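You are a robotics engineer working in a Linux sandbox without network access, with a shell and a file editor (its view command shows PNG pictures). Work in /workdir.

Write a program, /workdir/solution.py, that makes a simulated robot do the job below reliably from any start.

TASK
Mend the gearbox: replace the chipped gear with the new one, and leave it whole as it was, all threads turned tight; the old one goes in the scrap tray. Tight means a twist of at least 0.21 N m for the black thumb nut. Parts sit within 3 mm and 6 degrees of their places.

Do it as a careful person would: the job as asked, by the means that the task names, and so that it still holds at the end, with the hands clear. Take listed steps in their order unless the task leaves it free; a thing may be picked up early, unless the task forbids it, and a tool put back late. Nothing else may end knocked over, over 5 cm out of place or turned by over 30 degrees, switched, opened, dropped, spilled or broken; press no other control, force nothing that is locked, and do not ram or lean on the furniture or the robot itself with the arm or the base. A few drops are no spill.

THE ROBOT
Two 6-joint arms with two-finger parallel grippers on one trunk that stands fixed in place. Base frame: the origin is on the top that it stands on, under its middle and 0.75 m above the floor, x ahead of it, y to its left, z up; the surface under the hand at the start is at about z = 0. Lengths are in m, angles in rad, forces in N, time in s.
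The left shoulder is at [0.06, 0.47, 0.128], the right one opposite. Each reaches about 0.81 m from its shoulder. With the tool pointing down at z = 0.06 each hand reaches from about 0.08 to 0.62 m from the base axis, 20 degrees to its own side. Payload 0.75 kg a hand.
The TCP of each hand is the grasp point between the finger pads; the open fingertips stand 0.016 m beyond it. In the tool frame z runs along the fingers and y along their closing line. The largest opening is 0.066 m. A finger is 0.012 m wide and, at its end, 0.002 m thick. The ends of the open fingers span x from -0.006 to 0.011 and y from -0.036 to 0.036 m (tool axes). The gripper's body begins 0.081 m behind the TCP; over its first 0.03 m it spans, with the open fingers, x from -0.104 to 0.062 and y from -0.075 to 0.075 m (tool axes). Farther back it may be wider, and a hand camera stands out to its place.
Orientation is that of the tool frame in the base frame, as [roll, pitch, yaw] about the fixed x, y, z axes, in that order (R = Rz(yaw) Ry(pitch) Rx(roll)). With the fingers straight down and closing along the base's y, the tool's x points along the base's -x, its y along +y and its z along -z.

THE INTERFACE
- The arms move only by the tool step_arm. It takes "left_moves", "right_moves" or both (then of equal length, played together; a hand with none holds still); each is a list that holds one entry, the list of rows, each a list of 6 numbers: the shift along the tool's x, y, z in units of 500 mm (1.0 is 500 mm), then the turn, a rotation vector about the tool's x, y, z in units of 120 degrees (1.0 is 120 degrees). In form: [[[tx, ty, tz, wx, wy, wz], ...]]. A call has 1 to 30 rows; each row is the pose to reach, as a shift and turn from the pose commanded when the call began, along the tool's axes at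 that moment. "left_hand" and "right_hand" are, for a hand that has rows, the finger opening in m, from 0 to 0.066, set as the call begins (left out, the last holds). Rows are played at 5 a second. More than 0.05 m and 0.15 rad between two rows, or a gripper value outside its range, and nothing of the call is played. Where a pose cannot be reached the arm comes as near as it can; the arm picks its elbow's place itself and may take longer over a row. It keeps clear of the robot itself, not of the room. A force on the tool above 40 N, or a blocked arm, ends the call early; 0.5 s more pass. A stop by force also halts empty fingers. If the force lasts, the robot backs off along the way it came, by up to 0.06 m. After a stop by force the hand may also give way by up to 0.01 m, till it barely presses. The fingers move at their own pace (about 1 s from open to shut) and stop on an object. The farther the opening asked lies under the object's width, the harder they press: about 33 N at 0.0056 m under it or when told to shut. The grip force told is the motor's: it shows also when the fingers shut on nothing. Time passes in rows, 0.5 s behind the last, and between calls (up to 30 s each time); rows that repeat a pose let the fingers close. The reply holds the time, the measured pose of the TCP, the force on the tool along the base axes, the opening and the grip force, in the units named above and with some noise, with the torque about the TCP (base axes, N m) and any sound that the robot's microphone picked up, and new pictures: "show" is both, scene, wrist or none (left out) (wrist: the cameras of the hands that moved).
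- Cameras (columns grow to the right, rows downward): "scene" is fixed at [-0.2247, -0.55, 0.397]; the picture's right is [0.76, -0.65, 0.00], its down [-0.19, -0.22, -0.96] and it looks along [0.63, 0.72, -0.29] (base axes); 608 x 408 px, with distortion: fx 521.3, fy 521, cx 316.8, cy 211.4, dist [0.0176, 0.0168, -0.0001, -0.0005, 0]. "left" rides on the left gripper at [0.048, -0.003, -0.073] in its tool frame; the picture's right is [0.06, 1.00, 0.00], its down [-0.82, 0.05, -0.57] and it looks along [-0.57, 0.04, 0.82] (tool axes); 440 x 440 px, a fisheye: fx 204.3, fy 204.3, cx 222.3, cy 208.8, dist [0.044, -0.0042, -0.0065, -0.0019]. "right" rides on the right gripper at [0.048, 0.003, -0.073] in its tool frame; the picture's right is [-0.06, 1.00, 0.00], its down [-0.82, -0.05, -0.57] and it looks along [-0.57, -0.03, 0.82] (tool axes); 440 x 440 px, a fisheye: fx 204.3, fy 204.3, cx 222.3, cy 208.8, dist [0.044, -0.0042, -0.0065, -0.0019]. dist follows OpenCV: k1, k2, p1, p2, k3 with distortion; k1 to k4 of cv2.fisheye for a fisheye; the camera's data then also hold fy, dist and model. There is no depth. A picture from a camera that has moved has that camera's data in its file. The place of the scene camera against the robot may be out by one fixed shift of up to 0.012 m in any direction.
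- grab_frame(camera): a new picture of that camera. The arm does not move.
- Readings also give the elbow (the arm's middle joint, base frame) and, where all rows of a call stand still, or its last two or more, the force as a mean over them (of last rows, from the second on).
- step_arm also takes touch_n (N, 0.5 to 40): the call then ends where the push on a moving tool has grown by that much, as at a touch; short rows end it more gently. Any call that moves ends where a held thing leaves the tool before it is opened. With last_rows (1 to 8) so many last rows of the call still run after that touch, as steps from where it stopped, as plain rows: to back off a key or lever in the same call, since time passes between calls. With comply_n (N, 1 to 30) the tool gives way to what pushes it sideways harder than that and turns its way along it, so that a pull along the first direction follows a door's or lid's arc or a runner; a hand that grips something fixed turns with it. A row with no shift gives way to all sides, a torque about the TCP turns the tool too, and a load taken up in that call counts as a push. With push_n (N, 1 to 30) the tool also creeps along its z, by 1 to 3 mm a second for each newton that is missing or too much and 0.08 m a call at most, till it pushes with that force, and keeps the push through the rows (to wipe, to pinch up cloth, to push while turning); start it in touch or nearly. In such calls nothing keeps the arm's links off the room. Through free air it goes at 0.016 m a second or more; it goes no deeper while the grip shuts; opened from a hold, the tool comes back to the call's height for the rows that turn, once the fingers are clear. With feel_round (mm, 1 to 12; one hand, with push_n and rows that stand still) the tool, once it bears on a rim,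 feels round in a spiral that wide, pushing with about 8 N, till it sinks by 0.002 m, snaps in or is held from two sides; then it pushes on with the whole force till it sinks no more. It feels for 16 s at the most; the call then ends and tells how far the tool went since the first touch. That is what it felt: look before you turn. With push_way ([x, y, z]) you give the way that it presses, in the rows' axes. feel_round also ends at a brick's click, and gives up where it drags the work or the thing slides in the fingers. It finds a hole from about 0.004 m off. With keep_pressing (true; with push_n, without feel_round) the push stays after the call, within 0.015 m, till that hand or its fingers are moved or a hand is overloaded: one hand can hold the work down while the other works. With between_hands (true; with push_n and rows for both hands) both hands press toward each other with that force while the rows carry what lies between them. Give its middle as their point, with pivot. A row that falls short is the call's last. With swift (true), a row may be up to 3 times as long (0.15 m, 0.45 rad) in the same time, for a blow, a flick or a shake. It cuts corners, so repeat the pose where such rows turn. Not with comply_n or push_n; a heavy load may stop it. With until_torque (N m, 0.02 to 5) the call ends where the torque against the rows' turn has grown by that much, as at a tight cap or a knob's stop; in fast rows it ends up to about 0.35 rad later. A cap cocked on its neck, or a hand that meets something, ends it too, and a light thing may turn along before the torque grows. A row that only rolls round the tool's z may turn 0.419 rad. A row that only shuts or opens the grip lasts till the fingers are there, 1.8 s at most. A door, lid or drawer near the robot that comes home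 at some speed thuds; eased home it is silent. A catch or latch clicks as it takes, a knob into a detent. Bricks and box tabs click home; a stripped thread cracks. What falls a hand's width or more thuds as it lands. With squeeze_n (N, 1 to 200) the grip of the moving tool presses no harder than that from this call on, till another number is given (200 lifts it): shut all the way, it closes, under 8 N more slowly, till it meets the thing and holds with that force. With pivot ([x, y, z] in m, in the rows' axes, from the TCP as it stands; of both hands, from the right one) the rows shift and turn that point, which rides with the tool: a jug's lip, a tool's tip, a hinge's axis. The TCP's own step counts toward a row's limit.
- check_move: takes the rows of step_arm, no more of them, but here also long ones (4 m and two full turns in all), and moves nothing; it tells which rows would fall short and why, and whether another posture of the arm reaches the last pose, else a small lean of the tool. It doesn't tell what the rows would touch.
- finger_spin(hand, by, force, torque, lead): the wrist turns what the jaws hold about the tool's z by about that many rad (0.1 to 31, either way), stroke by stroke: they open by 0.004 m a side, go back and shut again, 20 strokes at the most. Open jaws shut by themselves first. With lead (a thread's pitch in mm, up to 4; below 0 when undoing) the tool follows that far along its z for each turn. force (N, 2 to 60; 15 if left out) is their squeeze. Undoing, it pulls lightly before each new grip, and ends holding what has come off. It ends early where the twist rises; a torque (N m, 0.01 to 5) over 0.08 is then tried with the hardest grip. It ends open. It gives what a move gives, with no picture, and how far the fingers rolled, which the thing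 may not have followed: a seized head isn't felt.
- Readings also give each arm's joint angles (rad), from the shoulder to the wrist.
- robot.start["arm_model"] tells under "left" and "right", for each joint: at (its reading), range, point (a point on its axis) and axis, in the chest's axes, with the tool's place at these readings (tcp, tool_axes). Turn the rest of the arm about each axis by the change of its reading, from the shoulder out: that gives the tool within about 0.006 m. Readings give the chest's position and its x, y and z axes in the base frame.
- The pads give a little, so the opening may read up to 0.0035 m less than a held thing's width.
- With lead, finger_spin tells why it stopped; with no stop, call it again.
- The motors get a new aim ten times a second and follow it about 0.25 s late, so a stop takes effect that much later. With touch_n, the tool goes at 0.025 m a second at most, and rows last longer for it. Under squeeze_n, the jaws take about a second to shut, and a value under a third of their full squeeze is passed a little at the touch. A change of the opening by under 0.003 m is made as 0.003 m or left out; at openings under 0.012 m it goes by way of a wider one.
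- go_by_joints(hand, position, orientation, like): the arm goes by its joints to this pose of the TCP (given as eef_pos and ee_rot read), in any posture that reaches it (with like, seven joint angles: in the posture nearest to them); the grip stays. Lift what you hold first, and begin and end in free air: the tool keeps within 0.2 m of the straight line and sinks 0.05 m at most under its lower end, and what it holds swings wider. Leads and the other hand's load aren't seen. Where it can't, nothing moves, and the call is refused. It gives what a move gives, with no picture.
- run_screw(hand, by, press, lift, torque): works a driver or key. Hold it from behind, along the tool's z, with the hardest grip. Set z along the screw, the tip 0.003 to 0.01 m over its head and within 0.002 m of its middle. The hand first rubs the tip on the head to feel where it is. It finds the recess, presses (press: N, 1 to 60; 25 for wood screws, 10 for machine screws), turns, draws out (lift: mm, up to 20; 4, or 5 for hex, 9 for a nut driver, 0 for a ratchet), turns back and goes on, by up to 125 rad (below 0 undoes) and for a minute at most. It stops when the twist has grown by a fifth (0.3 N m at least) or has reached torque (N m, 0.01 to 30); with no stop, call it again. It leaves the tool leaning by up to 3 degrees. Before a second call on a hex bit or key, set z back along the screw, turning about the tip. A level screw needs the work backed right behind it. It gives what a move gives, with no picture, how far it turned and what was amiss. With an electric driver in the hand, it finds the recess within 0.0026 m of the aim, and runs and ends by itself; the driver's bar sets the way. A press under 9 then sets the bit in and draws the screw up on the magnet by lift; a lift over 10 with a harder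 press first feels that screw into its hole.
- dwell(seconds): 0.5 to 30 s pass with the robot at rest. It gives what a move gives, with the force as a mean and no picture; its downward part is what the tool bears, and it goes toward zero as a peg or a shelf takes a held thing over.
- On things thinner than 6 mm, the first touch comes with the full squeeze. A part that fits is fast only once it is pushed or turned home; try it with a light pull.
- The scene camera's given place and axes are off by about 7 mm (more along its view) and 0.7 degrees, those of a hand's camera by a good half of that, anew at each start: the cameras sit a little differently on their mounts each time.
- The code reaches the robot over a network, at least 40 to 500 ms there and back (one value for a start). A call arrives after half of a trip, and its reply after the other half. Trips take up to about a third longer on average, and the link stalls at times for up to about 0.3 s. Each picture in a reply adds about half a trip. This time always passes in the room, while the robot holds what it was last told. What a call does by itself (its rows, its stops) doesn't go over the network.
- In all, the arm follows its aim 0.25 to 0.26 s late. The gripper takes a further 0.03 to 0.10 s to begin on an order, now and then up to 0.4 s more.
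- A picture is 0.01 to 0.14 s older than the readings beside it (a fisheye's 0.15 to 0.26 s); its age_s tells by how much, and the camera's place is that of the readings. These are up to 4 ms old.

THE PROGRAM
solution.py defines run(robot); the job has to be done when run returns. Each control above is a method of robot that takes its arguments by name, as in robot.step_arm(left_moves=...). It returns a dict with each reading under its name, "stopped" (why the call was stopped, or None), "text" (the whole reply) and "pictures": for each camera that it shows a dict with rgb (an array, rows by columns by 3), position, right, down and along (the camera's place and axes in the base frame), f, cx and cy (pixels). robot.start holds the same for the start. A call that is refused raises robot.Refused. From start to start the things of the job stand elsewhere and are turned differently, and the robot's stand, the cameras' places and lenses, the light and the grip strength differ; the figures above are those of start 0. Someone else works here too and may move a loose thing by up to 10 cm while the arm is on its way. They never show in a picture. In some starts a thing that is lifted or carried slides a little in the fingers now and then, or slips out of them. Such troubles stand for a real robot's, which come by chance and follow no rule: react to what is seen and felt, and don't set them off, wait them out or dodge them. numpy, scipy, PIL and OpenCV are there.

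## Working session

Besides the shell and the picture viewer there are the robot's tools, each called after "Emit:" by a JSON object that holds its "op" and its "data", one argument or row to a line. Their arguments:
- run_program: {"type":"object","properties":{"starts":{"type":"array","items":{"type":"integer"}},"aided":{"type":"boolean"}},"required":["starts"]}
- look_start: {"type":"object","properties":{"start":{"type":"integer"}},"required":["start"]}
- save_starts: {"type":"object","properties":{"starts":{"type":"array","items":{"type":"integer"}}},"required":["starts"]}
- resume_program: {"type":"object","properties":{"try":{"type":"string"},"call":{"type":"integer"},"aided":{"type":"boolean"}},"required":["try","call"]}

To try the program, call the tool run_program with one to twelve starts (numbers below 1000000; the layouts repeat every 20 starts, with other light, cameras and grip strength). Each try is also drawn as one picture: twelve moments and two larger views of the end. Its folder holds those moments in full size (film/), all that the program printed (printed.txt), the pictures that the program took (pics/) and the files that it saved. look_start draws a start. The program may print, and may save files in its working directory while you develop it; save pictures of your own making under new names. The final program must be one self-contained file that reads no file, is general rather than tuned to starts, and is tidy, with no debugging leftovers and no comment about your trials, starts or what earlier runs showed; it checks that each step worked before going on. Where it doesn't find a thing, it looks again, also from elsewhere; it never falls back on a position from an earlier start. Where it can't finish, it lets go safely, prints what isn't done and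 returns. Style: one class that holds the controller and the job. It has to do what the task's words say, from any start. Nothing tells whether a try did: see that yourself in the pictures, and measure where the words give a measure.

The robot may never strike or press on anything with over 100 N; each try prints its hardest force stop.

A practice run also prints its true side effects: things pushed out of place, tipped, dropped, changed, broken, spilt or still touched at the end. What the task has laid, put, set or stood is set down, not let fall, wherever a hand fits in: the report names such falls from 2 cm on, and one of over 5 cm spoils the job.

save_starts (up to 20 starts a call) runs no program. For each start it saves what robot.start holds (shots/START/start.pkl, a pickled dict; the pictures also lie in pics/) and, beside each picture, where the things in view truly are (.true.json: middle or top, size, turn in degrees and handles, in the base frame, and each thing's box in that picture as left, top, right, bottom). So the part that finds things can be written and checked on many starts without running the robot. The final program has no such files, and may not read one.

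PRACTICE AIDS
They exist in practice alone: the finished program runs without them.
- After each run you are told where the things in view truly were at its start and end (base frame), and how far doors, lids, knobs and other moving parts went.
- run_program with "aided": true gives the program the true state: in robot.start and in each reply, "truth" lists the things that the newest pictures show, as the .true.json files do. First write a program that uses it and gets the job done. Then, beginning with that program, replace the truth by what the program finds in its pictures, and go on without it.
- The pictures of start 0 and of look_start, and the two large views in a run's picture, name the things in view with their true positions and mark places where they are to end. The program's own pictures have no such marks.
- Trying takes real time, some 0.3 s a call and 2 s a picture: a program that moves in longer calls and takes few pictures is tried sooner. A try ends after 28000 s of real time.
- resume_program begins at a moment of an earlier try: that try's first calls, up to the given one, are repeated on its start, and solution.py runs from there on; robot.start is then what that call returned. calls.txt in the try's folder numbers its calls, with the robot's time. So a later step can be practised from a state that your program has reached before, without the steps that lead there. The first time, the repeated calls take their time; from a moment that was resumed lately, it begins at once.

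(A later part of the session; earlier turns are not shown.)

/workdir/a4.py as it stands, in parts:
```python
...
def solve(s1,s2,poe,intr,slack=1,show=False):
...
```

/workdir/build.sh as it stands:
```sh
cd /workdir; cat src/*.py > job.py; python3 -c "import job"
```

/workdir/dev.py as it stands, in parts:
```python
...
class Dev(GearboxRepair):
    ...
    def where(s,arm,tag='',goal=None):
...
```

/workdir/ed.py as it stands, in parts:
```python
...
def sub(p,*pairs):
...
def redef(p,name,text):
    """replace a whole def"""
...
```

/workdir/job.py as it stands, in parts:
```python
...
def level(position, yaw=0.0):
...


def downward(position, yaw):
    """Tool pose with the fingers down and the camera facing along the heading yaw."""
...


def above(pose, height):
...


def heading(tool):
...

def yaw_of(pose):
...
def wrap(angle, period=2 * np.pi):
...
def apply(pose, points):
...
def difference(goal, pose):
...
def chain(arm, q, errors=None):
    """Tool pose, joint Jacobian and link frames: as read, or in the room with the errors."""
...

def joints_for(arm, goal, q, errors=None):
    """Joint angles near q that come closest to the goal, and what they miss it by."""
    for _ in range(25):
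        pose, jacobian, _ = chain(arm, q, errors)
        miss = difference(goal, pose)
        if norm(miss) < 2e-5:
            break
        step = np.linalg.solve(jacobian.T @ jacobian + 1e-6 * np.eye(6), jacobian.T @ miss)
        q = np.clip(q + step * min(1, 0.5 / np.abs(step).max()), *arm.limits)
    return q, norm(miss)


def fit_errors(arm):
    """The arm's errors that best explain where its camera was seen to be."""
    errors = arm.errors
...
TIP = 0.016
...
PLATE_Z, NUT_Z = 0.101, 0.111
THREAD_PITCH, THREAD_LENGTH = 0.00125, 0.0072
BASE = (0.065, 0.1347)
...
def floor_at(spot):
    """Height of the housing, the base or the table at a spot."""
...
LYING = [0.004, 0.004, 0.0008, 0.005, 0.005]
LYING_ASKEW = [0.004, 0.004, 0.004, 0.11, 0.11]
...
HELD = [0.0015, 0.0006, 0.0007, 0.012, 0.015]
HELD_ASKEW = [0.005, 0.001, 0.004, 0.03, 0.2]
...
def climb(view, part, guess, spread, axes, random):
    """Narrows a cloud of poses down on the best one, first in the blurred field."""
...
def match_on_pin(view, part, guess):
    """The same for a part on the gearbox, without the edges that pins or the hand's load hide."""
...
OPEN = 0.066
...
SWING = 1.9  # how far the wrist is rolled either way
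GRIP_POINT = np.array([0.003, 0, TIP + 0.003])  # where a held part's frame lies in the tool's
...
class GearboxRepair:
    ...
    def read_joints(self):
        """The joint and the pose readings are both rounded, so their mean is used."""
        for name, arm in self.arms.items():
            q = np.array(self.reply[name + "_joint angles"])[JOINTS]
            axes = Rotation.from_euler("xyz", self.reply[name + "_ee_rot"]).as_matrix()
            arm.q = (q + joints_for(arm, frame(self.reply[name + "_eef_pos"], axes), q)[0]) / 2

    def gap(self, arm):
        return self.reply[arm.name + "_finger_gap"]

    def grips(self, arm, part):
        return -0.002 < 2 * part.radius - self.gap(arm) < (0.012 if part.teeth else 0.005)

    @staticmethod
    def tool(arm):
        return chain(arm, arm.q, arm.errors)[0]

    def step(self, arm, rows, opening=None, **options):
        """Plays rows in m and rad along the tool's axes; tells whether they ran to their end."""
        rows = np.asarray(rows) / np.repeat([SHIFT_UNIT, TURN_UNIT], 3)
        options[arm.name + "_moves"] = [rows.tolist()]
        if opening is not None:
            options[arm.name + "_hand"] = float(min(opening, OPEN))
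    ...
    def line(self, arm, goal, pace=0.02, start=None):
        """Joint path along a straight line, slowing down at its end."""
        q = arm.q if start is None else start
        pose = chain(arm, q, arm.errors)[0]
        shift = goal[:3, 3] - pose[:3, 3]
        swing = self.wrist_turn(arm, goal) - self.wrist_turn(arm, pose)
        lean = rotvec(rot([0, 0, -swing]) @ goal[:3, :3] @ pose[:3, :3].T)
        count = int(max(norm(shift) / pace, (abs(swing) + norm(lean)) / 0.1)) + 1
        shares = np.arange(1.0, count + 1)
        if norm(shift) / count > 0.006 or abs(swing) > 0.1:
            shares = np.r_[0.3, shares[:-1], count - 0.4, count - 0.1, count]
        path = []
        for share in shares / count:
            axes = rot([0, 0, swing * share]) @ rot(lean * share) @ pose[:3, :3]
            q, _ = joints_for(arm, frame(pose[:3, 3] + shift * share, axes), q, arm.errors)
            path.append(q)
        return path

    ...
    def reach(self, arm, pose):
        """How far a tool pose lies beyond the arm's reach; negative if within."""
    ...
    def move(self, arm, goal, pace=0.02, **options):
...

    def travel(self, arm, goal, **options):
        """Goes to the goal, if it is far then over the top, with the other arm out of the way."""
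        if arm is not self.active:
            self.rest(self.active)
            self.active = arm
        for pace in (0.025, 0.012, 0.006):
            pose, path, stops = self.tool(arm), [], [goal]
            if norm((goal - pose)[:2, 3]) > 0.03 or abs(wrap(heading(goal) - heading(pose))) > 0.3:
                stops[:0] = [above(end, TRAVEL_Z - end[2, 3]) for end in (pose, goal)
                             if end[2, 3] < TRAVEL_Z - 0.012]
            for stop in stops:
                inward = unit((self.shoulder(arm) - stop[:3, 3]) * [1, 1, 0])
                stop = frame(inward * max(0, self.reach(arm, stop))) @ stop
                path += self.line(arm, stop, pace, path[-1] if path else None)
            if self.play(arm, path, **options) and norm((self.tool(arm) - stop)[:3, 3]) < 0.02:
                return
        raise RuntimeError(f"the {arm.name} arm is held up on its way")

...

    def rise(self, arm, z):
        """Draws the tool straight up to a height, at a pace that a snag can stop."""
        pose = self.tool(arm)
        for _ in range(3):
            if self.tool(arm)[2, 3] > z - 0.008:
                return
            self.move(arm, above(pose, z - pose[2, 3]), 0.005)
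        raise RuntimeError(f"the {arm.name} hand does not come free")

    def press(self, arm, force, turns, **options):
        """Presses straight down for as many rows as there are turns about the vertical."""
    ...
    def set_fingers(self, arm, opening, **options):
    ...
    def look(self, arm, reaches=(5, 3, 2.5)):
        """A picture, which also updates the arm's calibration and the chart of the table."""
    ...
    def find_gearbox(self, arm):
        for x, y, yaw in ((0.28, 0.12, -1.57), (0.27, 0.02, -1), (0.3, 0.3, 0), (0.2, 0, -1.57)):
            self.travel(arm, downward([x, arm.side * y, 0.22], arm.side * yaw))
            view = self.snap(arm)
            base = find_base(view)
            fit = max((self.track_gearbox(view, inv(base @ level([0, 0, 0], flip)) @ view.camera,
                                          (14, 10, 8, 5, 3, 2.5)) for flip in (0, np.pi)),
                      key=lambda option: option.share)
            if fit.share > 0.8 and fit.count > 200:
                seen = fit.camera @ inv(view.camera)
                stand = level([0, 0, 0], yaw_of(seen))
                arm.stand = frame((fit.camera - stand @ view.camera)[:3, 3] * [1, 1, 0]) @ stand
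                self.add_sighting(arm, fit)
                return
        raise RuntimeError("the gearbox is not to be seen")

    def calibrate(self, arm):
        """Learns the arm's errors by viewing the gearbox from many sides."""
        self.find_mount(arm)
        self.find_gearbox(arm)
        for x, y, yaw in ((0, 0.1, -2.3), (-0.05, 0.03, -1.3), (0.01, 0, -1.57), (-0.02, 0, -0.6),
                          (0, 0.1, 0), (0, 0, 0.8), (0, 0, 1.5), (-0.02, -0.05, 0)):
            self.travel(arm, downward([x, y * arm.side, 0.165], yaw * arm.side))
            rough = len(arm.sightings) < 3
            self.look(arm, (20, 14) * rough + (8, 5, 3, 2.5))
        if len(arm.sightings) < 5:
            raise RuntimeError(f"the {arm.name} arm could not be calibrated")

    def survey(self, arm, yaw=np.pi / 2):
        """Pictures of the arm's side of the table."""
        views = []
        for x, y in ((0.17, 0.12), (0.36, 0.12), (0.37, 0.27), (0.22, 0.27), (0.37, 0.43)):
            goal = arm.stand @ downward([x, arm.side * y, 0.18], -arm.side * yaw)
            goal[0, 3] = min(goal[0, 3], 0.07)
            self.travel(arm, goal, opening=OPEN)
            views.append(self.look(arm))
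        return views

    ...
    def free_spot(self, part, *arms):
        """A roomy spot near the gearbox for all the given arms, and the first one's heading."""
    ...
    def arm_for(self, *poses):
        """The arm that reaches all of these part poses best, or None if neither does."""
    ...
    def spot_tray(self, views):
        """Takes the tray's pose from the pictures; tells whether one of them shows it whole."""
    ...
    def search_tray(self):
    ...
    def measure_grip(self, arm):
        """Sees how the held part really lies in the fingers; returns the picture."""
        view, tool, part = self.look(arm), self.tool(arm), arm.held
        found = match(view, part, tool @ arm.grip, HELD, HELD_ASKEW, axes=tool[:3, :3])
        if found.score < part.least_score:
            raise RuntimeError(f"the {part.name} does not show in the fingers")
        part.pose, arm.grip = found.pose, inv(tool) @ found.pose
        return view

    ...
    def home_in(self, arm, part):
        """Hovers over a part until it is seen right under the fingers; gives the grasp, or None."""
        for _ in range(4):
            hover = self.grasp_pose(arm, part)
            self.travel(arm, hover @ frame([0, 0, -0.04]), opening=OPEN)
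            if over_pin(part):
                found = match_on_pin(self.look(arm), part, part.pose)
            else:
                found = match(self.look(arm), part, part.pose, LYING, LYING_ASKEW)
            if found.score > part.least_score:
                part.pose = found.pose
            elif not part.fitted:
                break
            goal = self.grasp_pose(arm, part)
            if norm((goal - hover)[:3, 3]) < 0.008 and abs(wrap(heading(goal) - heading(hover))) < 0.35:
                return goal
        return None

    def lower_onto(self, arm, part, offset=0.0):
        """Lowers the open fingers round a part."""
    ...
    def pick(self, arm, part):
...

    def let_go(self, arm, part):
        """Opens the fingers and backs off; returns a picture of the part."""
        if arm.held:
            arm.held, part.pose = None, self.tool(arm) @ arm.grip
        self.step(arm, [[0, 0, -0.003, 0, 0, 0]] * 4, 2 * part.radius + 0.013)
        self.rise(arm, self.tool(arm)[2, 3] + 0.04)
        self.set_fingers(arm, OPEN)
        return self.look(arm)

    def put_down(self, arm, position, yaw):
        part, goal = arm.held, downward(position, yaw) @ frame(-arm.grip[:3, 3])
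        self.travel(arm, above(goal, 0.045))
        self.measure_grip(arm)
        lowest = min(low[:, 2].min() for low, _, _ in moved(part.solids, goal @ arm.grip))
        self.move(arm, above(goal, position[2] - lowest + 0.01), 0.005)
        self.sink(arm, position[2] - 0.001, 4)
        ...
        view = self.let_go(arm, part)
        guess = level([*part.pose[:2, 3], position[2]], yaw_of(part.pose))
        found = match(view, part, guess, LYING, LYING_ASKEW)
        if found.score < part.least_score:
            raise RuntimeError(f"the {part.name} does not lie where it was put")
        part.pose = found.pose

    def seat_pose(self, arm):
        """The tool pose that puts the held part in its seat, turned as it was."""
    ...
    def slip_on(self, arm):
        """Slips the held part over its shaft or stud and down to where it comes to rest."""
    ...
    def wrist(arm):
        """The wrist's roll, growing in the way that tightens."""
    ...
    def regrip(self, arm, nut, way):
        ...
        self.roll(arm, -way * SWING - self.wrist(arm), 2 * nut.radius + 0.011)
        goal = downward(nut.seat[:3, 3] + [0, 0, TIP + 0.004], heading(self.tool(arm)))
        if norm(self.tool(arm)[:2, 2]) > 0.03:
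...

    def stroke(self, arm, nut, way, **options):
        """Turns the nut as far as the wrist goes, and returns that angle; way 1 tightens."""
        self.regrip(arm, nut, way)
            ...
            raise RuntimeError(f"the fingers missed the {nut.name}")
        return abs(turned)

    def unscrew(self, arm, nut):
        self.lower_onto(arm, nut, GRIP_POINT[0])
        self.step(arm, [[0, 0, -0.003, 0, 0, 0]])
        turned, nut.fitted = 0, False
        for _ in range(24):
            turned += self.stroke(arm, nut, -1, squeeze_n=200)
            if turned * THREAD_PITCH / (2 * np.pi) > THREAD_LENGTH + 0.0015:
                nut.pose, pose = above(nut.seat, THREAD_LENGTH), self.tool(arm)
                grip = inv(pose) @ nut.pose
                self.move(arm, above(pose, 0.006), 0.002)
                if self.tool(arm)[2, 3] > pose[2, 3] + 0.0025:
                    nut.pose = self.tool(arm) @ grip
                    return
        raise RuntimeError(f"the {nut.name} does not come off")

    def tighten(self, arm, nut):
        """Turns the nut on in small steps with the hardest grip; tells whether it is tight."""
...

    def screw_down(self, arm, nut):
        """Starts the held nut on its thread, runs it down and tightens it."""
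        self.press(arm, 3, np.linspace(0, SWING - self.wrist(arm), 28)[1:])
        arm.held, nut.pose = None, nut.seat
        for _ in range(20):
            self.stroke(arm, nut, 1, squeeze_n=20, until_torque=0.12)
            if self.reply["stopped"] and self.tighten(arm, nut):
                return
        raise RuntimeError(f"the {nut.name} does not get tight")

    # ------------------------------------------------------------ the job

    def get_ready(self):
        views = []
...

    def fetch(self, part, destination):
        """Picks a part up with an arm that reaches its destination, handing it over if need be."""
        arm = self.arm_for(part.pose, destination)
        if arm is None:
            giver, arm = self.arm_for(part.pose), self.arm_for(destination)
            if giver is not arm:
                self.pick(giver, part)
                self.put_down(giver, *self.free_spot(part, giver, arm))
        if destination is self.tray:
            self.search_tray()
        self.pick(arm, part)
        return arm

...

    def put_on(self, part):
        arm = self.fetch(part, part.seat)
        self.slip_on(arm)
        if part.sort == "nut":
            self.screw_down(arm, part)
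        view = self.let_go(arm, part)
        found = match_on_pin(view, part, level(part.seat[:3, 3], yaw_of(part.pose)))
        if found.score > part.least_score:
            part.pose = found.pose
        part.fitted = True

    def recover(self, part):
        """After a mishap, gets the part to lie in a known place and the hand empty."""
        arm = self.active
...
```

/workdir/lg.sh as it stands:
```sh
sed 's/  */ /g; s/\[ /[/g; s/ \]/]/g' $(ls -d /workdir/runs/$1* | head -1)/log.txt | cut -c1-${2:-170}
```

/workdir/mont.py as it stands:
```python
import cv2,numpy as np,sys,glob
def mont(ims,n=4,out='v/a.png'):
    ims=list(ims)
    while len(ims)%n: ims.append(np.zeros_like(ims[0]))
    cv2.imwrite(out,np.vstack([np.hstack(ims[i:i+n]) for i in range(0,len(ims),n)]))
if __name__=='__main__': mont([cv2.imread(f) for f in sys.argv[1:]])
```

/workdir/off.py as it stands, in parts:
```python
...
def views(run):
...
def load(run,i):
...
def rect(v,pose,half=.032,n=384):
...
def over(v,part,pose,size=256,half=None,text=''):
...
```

View /workdir/v/a.png

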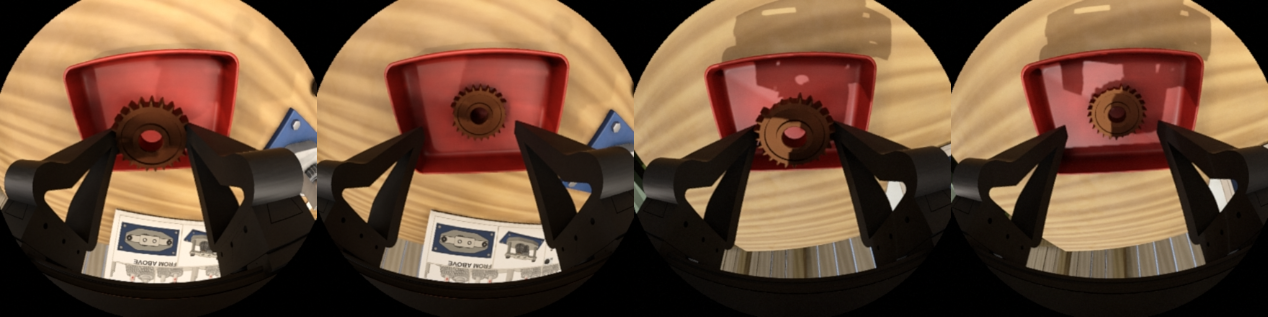

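```bash
cd /workdir; for s in 101 102 104 107 108 115 9; do ./lg.sh 015_start$s 200 | sed -n '/MARK put_on right thumb/,$p' | grep -E "match|stroke|tighten=" | sed -E 's/.*(stroke=|tighten=)([0-9.]+).*/\2/; s/.*match.* tilt ([0-9]+) yaw ([-0-9]+).*/(\2)/' | tr '\n' ' ' | sed 's/3\.7[0-9] /./g; s/3\.80 /./g'; echo; done; for s in 104 107 108 115 9; do ./lg.sh 015_start$s 120 | grep -E "MARK|sink=0" | grep -B1 "sink=0" | grep -v "^--" | cut -c1-75; done
```

```text
(-150) (-151) (-25) .........0.65 1.00 (-31) (137) (137) (-29) .........0.79 1.00 (-40) 
(-41) (-41) (-41) .........0.47 1.00 (-46) (135) (135) (-19) .........0.20 1.00 (-33) 
(-139) (-137) (-13) .3.63 0.00 ......2.97 1.00 (-19) (122) (122) (-16) (-16) .........0.33 1.00 (-30) 
(-30) (-31) (-28) .........0.52 1.00 (-35) (139) (139) (-24) (-25) .........0.46 1.00 (-36) 
(-178) (-178) (-171) .........0.50 1.00 (-175) (148) (148) (-16) (-17) .........0.23 0.00 0.05 1.00 (-32) 
(-22) (-23) (-3) (-3) .2.73 0.00 .......0.66 1.00 (-7) (135) (135) (-19) .........0.20 1.00 (-31) 
(-37) (-37) (-30) .........0.85 1.00 (-34) (145) (145) (-14) .........0.56 1.00 (-28) 
98 161 === MARK take_off left thumb nut
143 275 sink=0.00 tip [-110.6 -1.3 -0.6] lean [0.3 -0.4] yaw 179.9 gap 25.7
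148 281 === MARK take_off right thumb nut
192 393 sink=0.00 tip [-130. 47.6 -1.9] lean [-0.3 0.1] yaw -89.8 gap 25.4 
417 829 === MARK put_on left twenty-two-tooth gear
437 866 sink=0.00 tip [-0.1 20.2 114.9] lean [0.1 -0.6] yaw -89.9 gap 46.5 
648 1240 === MARK put_on left thumb nut
670 1283 sink=0.00 tip [1.8 92. 125.] lean [-1.4 -0.2] yaw 47.1 gap 26.7 32
149 284 === MARK take_off right thumb nut
194 395 sink=0.00 tip [-118.2 -74.1 0.4] lean [-0.4 -0.7] yaw 150.2 gap 26.
438 840 === MARK put_on nineteen-tooth gear
459 877 sink=0.00 tip [0.1 -25.1 114.3] lean [1.4 -0.7] yaw -95.3 gap 40.6 
479 900 === MARK put_on hub gear
507 953 sink=0.00 tip [2. 17.5 115.1] lean [0.8 -1.] yaw -93.0 gap 52.9 32.
629 1187 === MARK put_on left thumb nut
656 1237 sink=0.00 tip [2.9 91. 124.2] lean [1.2 -0.4] yaw 51.0 gap 26.3 33
668 1251 sink=0.00 tip [1.8 92.2 123.7] lean [0.7 -1.6] yaw 51.2 gap 26.3 3
96 174 === MARK take_off left thumb nut
140 296 sink=0.00 tip [-118.7 56.6 -0.8] lean [0.1 -0.4] yaw -149.2 gap 25.
145 302 === MARK take_off right thumb nut
198 440 sink=0.00 tip [-118.2 -103.8 0.2] lean [-0. 0.] yaw 150.0 gap 26.9 
622 1302 === MARK put_on left thumb nut
642 1350 sink=0.00 tip [0.2 94.1 123.4] lean [-0.2 0.2] yaw 45.7 gap 26.9 3
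149 319 === MARK take_off right thumb nut
200 455 sink=0.00 tip [-119.1 -136.2 1.] lean [0.3 -0.] yaw 150.1 gap 26.1 
461 1001 === MARK put_on nineteen-tooth gear
484 1053 sink=0.00 tip [0.2 -24.2 103.] lean [0.6 -0.] yaw -85.9 gap 40.6 3
515 1117 === MARK put_on bronze collar
557 1206 sink=0.00 tip [1.5 -26.8 119.2] lean [1.3 -2.6] yaw -89.9 gap 24.9
594 1271 === MARK put_on right thumb nut
621 1319 sink=0.00 tip [-0.6 -90.4 124.4] lean [0.3 0.8] yaw 160.1 gap 26.4
95 188 === MARK take_off left thumb nut
142 317 sink=0.00 tip [-118.2 63.4 -0.7] lean [-0.1 0.1] yaw -149.8 gap 26.
147 324 === MARK take_off right thumb nut
196 455 sink=0.00 tip [-119. -94.7 0.5] lean [-0.1 0.] yaw 149.9 gap 26.4 3
383 851 === MARK put_on right twenty-two-tooth gear
426 952 sink=0.00 tip [0.6 -19.4 113.7] lean [0.6 1.7] yaw 82.3 gap 46.4 32
```

```bash
cd /workdir; cat > hist.py <<'E'
"""hist.py run name : true path of a thing through the views"""
import sys
from off import *
for run,name in zip(sys.argv[1::2],sys.argv[2::2]):
    last=None; o=[]
    for v in views(run):
        T=[t for t in v['truth'] if name in t['name'] and 'centre' in t]; 
        for t in T:
            c=np.rint((np.array(t['centre'])-v['g'])*1e3).astype(int)
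            if not any(norm(c-x[1])<6 for x in o): o.append((v['n'],c,t['tilt'],t['yaw']))
    print(run,name,' '.join(f'{n}:({c[0]},{c[1]},{c[2]};{t})' for n,c,t,y in o))
E
python3 hist.py 015_start108 nineteen 015_start115 collar 015_start9 twenty-two 015_start102 nineteen 015_start102 collar 015_start104 twenty-two; ./lg.sh 015_start104 150 | awk '$1>=290 && $1<=304' | grep -v sight; python3 calls.py 015_start102 485 488;  python3 - <<'E'
from off import *
for run,name,c in (('015_start108','nineteen',(-207,183)),('015_start115','collar',(-15,199)),('015_start9','twenty-two',(-55,287))):
    print(run,[v['n'] for v in views(run) for t in v['truth'] if name in t['name'] and norm((np.array(t['centre'])-v['g'])[:2]*1e3-c)<8][-3:])
E
```

```text
015_start108 nineteen 4:(0,22,56;0) 4:(0,-22,82;0) 278:(0,-22,145;0) 281:(-206,183,59;1) 288:(-206,184,7;0) 461:(-278,172,7;0) 479:(-278,174,49;0) 482:(-2,-24,128;1)
015_start115 collar 4:(0,-22,95;0) 241:(-1,-22,144;0) 245:(-16,202,50;0) 252:(-15,198,6;0) 519:(-36,249,6;0) 547:(-36,248,46;0) 550:(1,-21,129;1)
015_start9 twenty-two 4:(0,-22,69;0) 4:(0,22,69;0) 296:(0,22,145;1) 299:(-47,288,55;1) 306:(-48,288,7;0) 316:(0,-22,148;0) 319:(-246,249,53;1) 327:(-247,247,7;0) 397:(2,-22,125;2) 423:(0,-23,133;0) 441:(-12,361,7;0) 459:(-11,360,51;0) 462:(1,23,127;2)
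015_start102 nineteen 4:(0,22,56;0) 4:(0,-22,82;0) 283:(-1,-23,147;1) 286:(-237,64,56;1) 293:(-240,63,7;0) 487:(-239,64,48;0) 492:(-231,2,7;180) 510:(-232,4,46;180) 514:(-2,-22,133;179)
015_start102 collar 220:(0,-22,95;0) 240:(-1,-24,147;0) 243:(-126,56,55;1) 250:(-126,56,6;0) 597:(-126,55,44;0) 600:(0,-22,134;2)
015_start104 twenty-two 4:(0,-22,69;0) 4:(0,22,69;0) 293:(-1,23,147;0) 298:(128,351,7;0) 312:(-1,-22,145;0) 316:(217,319,52;0) 323:(218,323,7;0) 405:(216,322,44;1) 409:(1,-22,134;0) 428:(127,350,49;0) 431:(3,23,131;1)
293 578 match 57 left twenty- 0.66 at [-1.5 22.7 139.6] d [-0.1 -0.7 -0.5] tilt [0. -0.2] yaw 8.1 grip [2.2 -0.1 19.2] err [-0.5 -0.3 -1.] tilt 0 yaw 
294 584 XXX take_off: the left twenty-two-tooth gear slipped out of the fingers tip [128.7 347.4 141.4] lean [-0.9 -1.4] yaw -90.2 gap 0.0 22.3 F [-3.
298 593 match 58 left twenty- 0.41 at [126.6 349.3 3.3] d [-0.4 0.3 1.3] tilt [-0.9 -0.3] yaw 8.2 err [-1.5 -1.7 2.7] tilt 0 yaw -90.0
301 601 match 59 left twenty- 0.72 at [127.7 349.6 1.6] d [1.1 0.3 -1.8] tilt [-0.8 -0.5] yaw 8.0 err [-0.4 -1.4 1.] tilt 0 yaw -90.0
301 601 === MARK take_off right twenty-two-tooth gear
485 9 [-3.7 -3.6 -55.9 28.8 -26.3 -1.8] -> [-238.3 62.6 42.5] dq F [0.7, 0.0, -7.7] -0.08 40.5
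488 26 [-232.3 101.1 -66.7 -21. 46. 941.3] -> [-240.1 63.4 151.8] dq [ 2 -145 -231 3 370 5] F [0.4, 3.7, -2.6] 0.0 0.0
015_start108 [447, 450, 458]
015_start115 [502, 505, 515]
015_start9 [423, 429, 437]
```

```bash
cd /workdir; python3 - <<'E'
from ed import *
redef('10','joints_for','''
def joints_for(arm, goal, q, errors=None):
    """Joint angles near q, within their limits, that come closest to the goal."""
    for _ in range(25):
        pose, jacobian, _ = chain(arm, q, errors)
        for _ in range(2):
            step = np.linalg.solve(jacobian.T @ jacobian + 1e-6 * np.eye(6),
                                   jacobian.T @ difference(goal, pose))
            jacobian[:, np.where(step < 0, q <= arm.limits[0], q >= arm.limits[1])] = 0
        q = np.clip(q + step / max(1, 2 * np.abs(step).max()), *arm.limits)
        if norm(step) < 1e-4:
            break
    return q
''')
sub('50',("axes), q)[0]) / 2","axes), q)) / 2"),("q, _ = joints_for(","q = joints_for("),
("def travel(self, arm, goal, **options):","def travel(self, arm, goal, slack=0.0, **options):"),
("max(0, self.reach(arm, stop))","max(0, self.reach(arm, stop) + slack)"))
redef('50','rise','''
    def rise(self, arm, z):
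        """Draws the tool straight up to a height, at a pace that a snag can stop."""
        pose = self.tool(arm)
        for _ in range(6):
            if self.tool(arm)[2, 3] > z - 0.008:
                return
            self.move(arm, above(pose, z - pose[2, 3]), 0.005)
        raise RuntimeError(f"the {arm.name} hand does not come free")
''')
sub('55',("""            self.travel(arm, downward([x, y * arm.side, 0.165], yaw * arm.side))
            rough = len(arm.sightings) < 3
            self.look(arm, (20, 14) * rough + (8, 5, 3, 2.5))
""","""            reaches = (20, 14) * (len(arm.sightings) < 3) + (8, 5, 3, 2.5)
            self.look_from(arm, downward([x, y * arm.side, 0.165], yaw * arm.side), reaches)
"""),("""            self.travel(arm, goal, opening=OPEN)
            views.append(self.look(arm))
""","""            views.append(self.look_from(arm, goal))
"""),("""    @staticmethod
    def add_sighting""","""    def look_from(self, arm, goal, *reaches):
        self.travel(arm, goal, 0.015, opening=None if arm.held else OPEN)
        return self.look(arm, *reaches)

    @staticmethod
    def add_sighting"""),("0.22], arm.side * yaw))","0.22], arm.side * yaw), 0.015)"))
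sub('65',("""            self.travel(arm, goal, opening=OPEN)
            yield [self.look(arm)]
""","""            yield [self.look_from(arm, goal)]
"""),("""        found = match(view, part, tool @ arm.grip, HELD, HELD_ASKEW, axes=tool[:3, :3])
""","""        found = likelier(part, *(match(view, part, tool @ arm.grip, spread, tool[:3, :3])
                                 for spread in (HELD, HELD_ASKEW)))
"""))
redef('30','match','''
def match(view, part, guess, spread, axes=np.eye(3)):
    """The part's pose within about twice the spread of the guess, and its score."""
    random, pitch = np.random.default_rng(0), 2 * np.pi / part.teeth if part.teeth else 0
    spread = np.r_[spread, 0.03 if part.sort == "plate" else pitch / 4 + 1e-6]
    return max((climb(view, part, guess @ level([0, 0, 0], share * pitch), spread, axes, random)
                for share in (0, 0.25, 0.5, -0.25)), key=lambda found: found.score)


def likelier(part, plain, askew):
    """A pose askew must score clearly better, above all for a small part."""
    return askew if askew.score > plain.score + (0.06 if part.radius < 0.015 else 0.025) else plain


def match_lying(view, part, guess, floor):
    flat = level([*guess[:2, 3], floor - 0.0005], yaw_of(guess))
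    return likelier(part, match(view, part, flat, LYING), match(view, part, guess, LYING_ASKEW))
''')
sub('70',("found = match(self.look(arm), part, part.pose, LYING, LYING_ASKEW)","found = match_lying(self.look(arm), part, part.pose, floor_at(part.pose[:2, 3]))"),
("""        guess = level([*part.pose[:2, 3], position[2]], yaw_of(part.pose))
        found = match(view, part, guess, LYING, LYING_ASKEW)
""","""        found = match_lying(view, part, part.pose, position[2])
"""),
("""            raise RuntimeError(f"the {part.name} does not lie where it was put")
        part.pose = found.pose
""","""            raise RuntimeError(f"the {part.name} does not lie where it was put")
        part.pose = found.pose
        return view
"""))
redef('70','let_go','''
    def let_go(self, arm, part):
        """Eases off, opens the fingers and backs away; returns a picture of the part."""
        if arm.held:
            arm.held, part.pose = None, self.tool(arm) @ arm.grip
            self.step(arm, [[0, 0, -0.003, 0, 0, 0]])
        self.step(arm, [[0, 0, -0.002, 0, 0, 0]] * 4, 2 * part.radius + 0.013)
        self.rise(arm, self.tool(arm)[2, 3] + 0.04)
        self.set_fingers(arm, OPEN)
        return self.look(arm)
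''')
sub('70',("goal = downward(nut.seat[:3, 3] + [0, 0, TIP + 0.004], heading(self.tool(arm)))","""height = (nut.pose[2, 3] + NUT_Z) / 2 + TIP + 0.003
        goal = downward([*nut.seat[:2, 3], height], heading(self.tool(arm)))"""),
('''"""Turns the nut as far as the wrist goes, and returns that angle; way 1 tightens."""''','''"""Turns the nut as far as the wrist goes; way 1 tightens."""'''),
("""        return abs(turned)
""","""        nut.pose = above(nut.pose, -turned * THREAD_PITCH / (2 * np.pi))
        nut.pose[2, 3] = np.clip(nut.pose[2, 3], NUT_Z, NUT_Z + THREAD_LENGTH)
"""))
redef('70','unscrew','''
    def unscrew(self, arm, nut):
        """Turns the nut off its thread; ends with the fingers shut on it."""
        self.lower_onto(arm, nut, GRIP_POINT[0])
        self.step(arm, [[0, 0, -0.003, 0, 0, 0]])
        nut.pose, nut.fitted = nut.seat, False
        for count in range(1, 24):
            self.stroke(arm, nut, -1, squeeze_n=200)
            if count * SWING / np.pi > THREAD_LENGTH / THREAD_PITCH + 1:
                pose = self.tool(arm)
                self.move(arm, above(pose, 0.006), 0.002)
                if self.tool(arm)[2, 3] > pose[2, 3] + 0.0025:
                    nut.pose = self.tool(arm) @ inv(pose) @ nut.pose
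                    return
        raise RuntimeError(f"the {nut.name} does not come off")
''')
redef('70','screw_down','''
    def screw_down(self, arm, nut):
        """Starts the held nut on its thread, runs it down, and tightens it twice over."""
        self.press(arm, 3, np.linspace(0, SWING - self.wrist(arm), 28)[1:])
        arm.held, nut.pose = None, above(nut.seat, THREAD_LENGTH - THREAD_PITCH / 2)
        for _ in range(20):
            self.stroke(arm, nut, 1, squeeze_n=20, until_torque=0.12)
            if self.reply["stopped"] and self.tighten(arm, nut) and self.tighten(arm, nut):
                if nut.pose[2, 3] > NUT_Z + 0.002:
                    raise RuntimeError(f"the {nut.name} jams on its thread")
                return
        raise RuntimeError(f"the {nut.name} does not get tight")
''')
sub('30',("0.00125, 0.0072","0.00125, 0.0075"))
redef('80','fetch','''
    def fetch(self, part, destination):
        """Picks a part up with an arm that reaches its destination, handing it over if need be."""
        arm = self.arm_for(part.pose, destination)
        if arm is None:
            giver, arm = self.arm_for(part.pose), self.arm_for(destination)
            if giver is not arm:
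                self.pick(giver, part)
                self.put_down(giver, *self.free_spot(part, giver, arm))
        self.pick(arm, part)
        return arm
''')
redef('80','scrap','''
    def in_tray(self, part):
        return (np.abs(apply(inv(self.tray), part.pose[:3, 3])) < [0.03, 0.045, 0.004]).all()

    def scrap(self, part):
        if not self.in_tray(part):
            arm = self.fetch(part, self.tray)
            self.search_tray()
            bearing = self.bearing(arm, self.tray[:3, 3])
            yaw = bearing + wrap(yaw_of(self.tray) - bearing, np.pi)
            if not self.spot_tray([self.put_down(arm, self.tray[:3, 3], yaw)]):
                self.search_tray()
        if not self.in_tray(part):
            raise RuntimeError(f"the {part.name} missed the tray")
''')
redef('80','put_on','''
    def put_on(self, part):
        if part.sort == "nut" or norm((part.pose - part.seat)[:3, 3]) > 0.0015:
            arm = self.fetch(part, part.seat)
            self.slip_on(arm)
            if part.sort == "nut":
                self.screw_down(arm, part)
            found = match_on_pin(self.let_go(arm, part), part, part.seat)
            if found.score < part.least_score:
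                raise RuntimeError(f"the {part.name} does not show in its seat")
            part.pose = found.pose
        part.fitted = True
''')
E
./build.sh; python3 - <<'E'
from off import *
ims=[]
for n,c in ((293,(-.240,.063)),(495,(-.231,.002))):
    V=views('015_start102'); i=[k for k,v in enumerate(V) if v['n']>=n][0]; ims.append(rect(load('015_start102',i),level([*c,.012]),.03,300))
for n in (283,510):
    i=[k for k,v in enumerate(V) if v['n']>=n][0]; ims.append(cv2.resize(V[i]['rgb'][130:250,162:282,::-1],(300,300),interpolation=cv2.INTER_CUBIC))
mont(ims,4)
E
```

```text
(no output)
```

View /workdir/v/a.png

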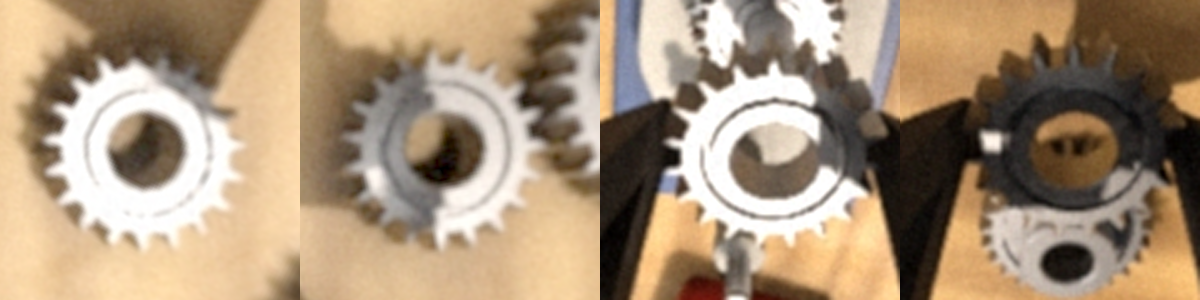

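```bash
cd /workdir && ls && wc -l src/*.py job.py && cat build.sh && cat solution.py
```

```text
__pycache__
a1.py
a10.py
a11.py
a12.py
a13.py
a14.py
a15.py
a16.py
a2.py
a3.py
a4.py
a5.py
a6.py
a7.py
a8.py
a9.py
ba.py
build.sh
calls.py
dev.py
ed.py
ev.sh
exp.py
hist.py
job.py
job_v1.py
kin.py
lg.sh
lin.pkl
mont.py
off.py
pics
plot.py
pnp.pkl
runs
shots
show.py
solution.py
src
start0
tr.py
tw.py
v
vis.py
   135 src/10_geometry.py
   309 src/20_vision.py
   245 src/30_parts.py
   187 src/50_control.py
    96 src/55_calibration.py
    72 src/60_planning.py
    72 src/65_finding.py
   231 src/70_handling.py
   113 src/80_job.py
  1460 job.py
  2920 total
cd /workdir; cat src/*.py > job.py; python3 -c "import job"
import sys; sys.path.insert(0,'/workdir')
from dev import *
job.RETRIES=2
def run(robot): session(robot,lambda s:s.mend())
```

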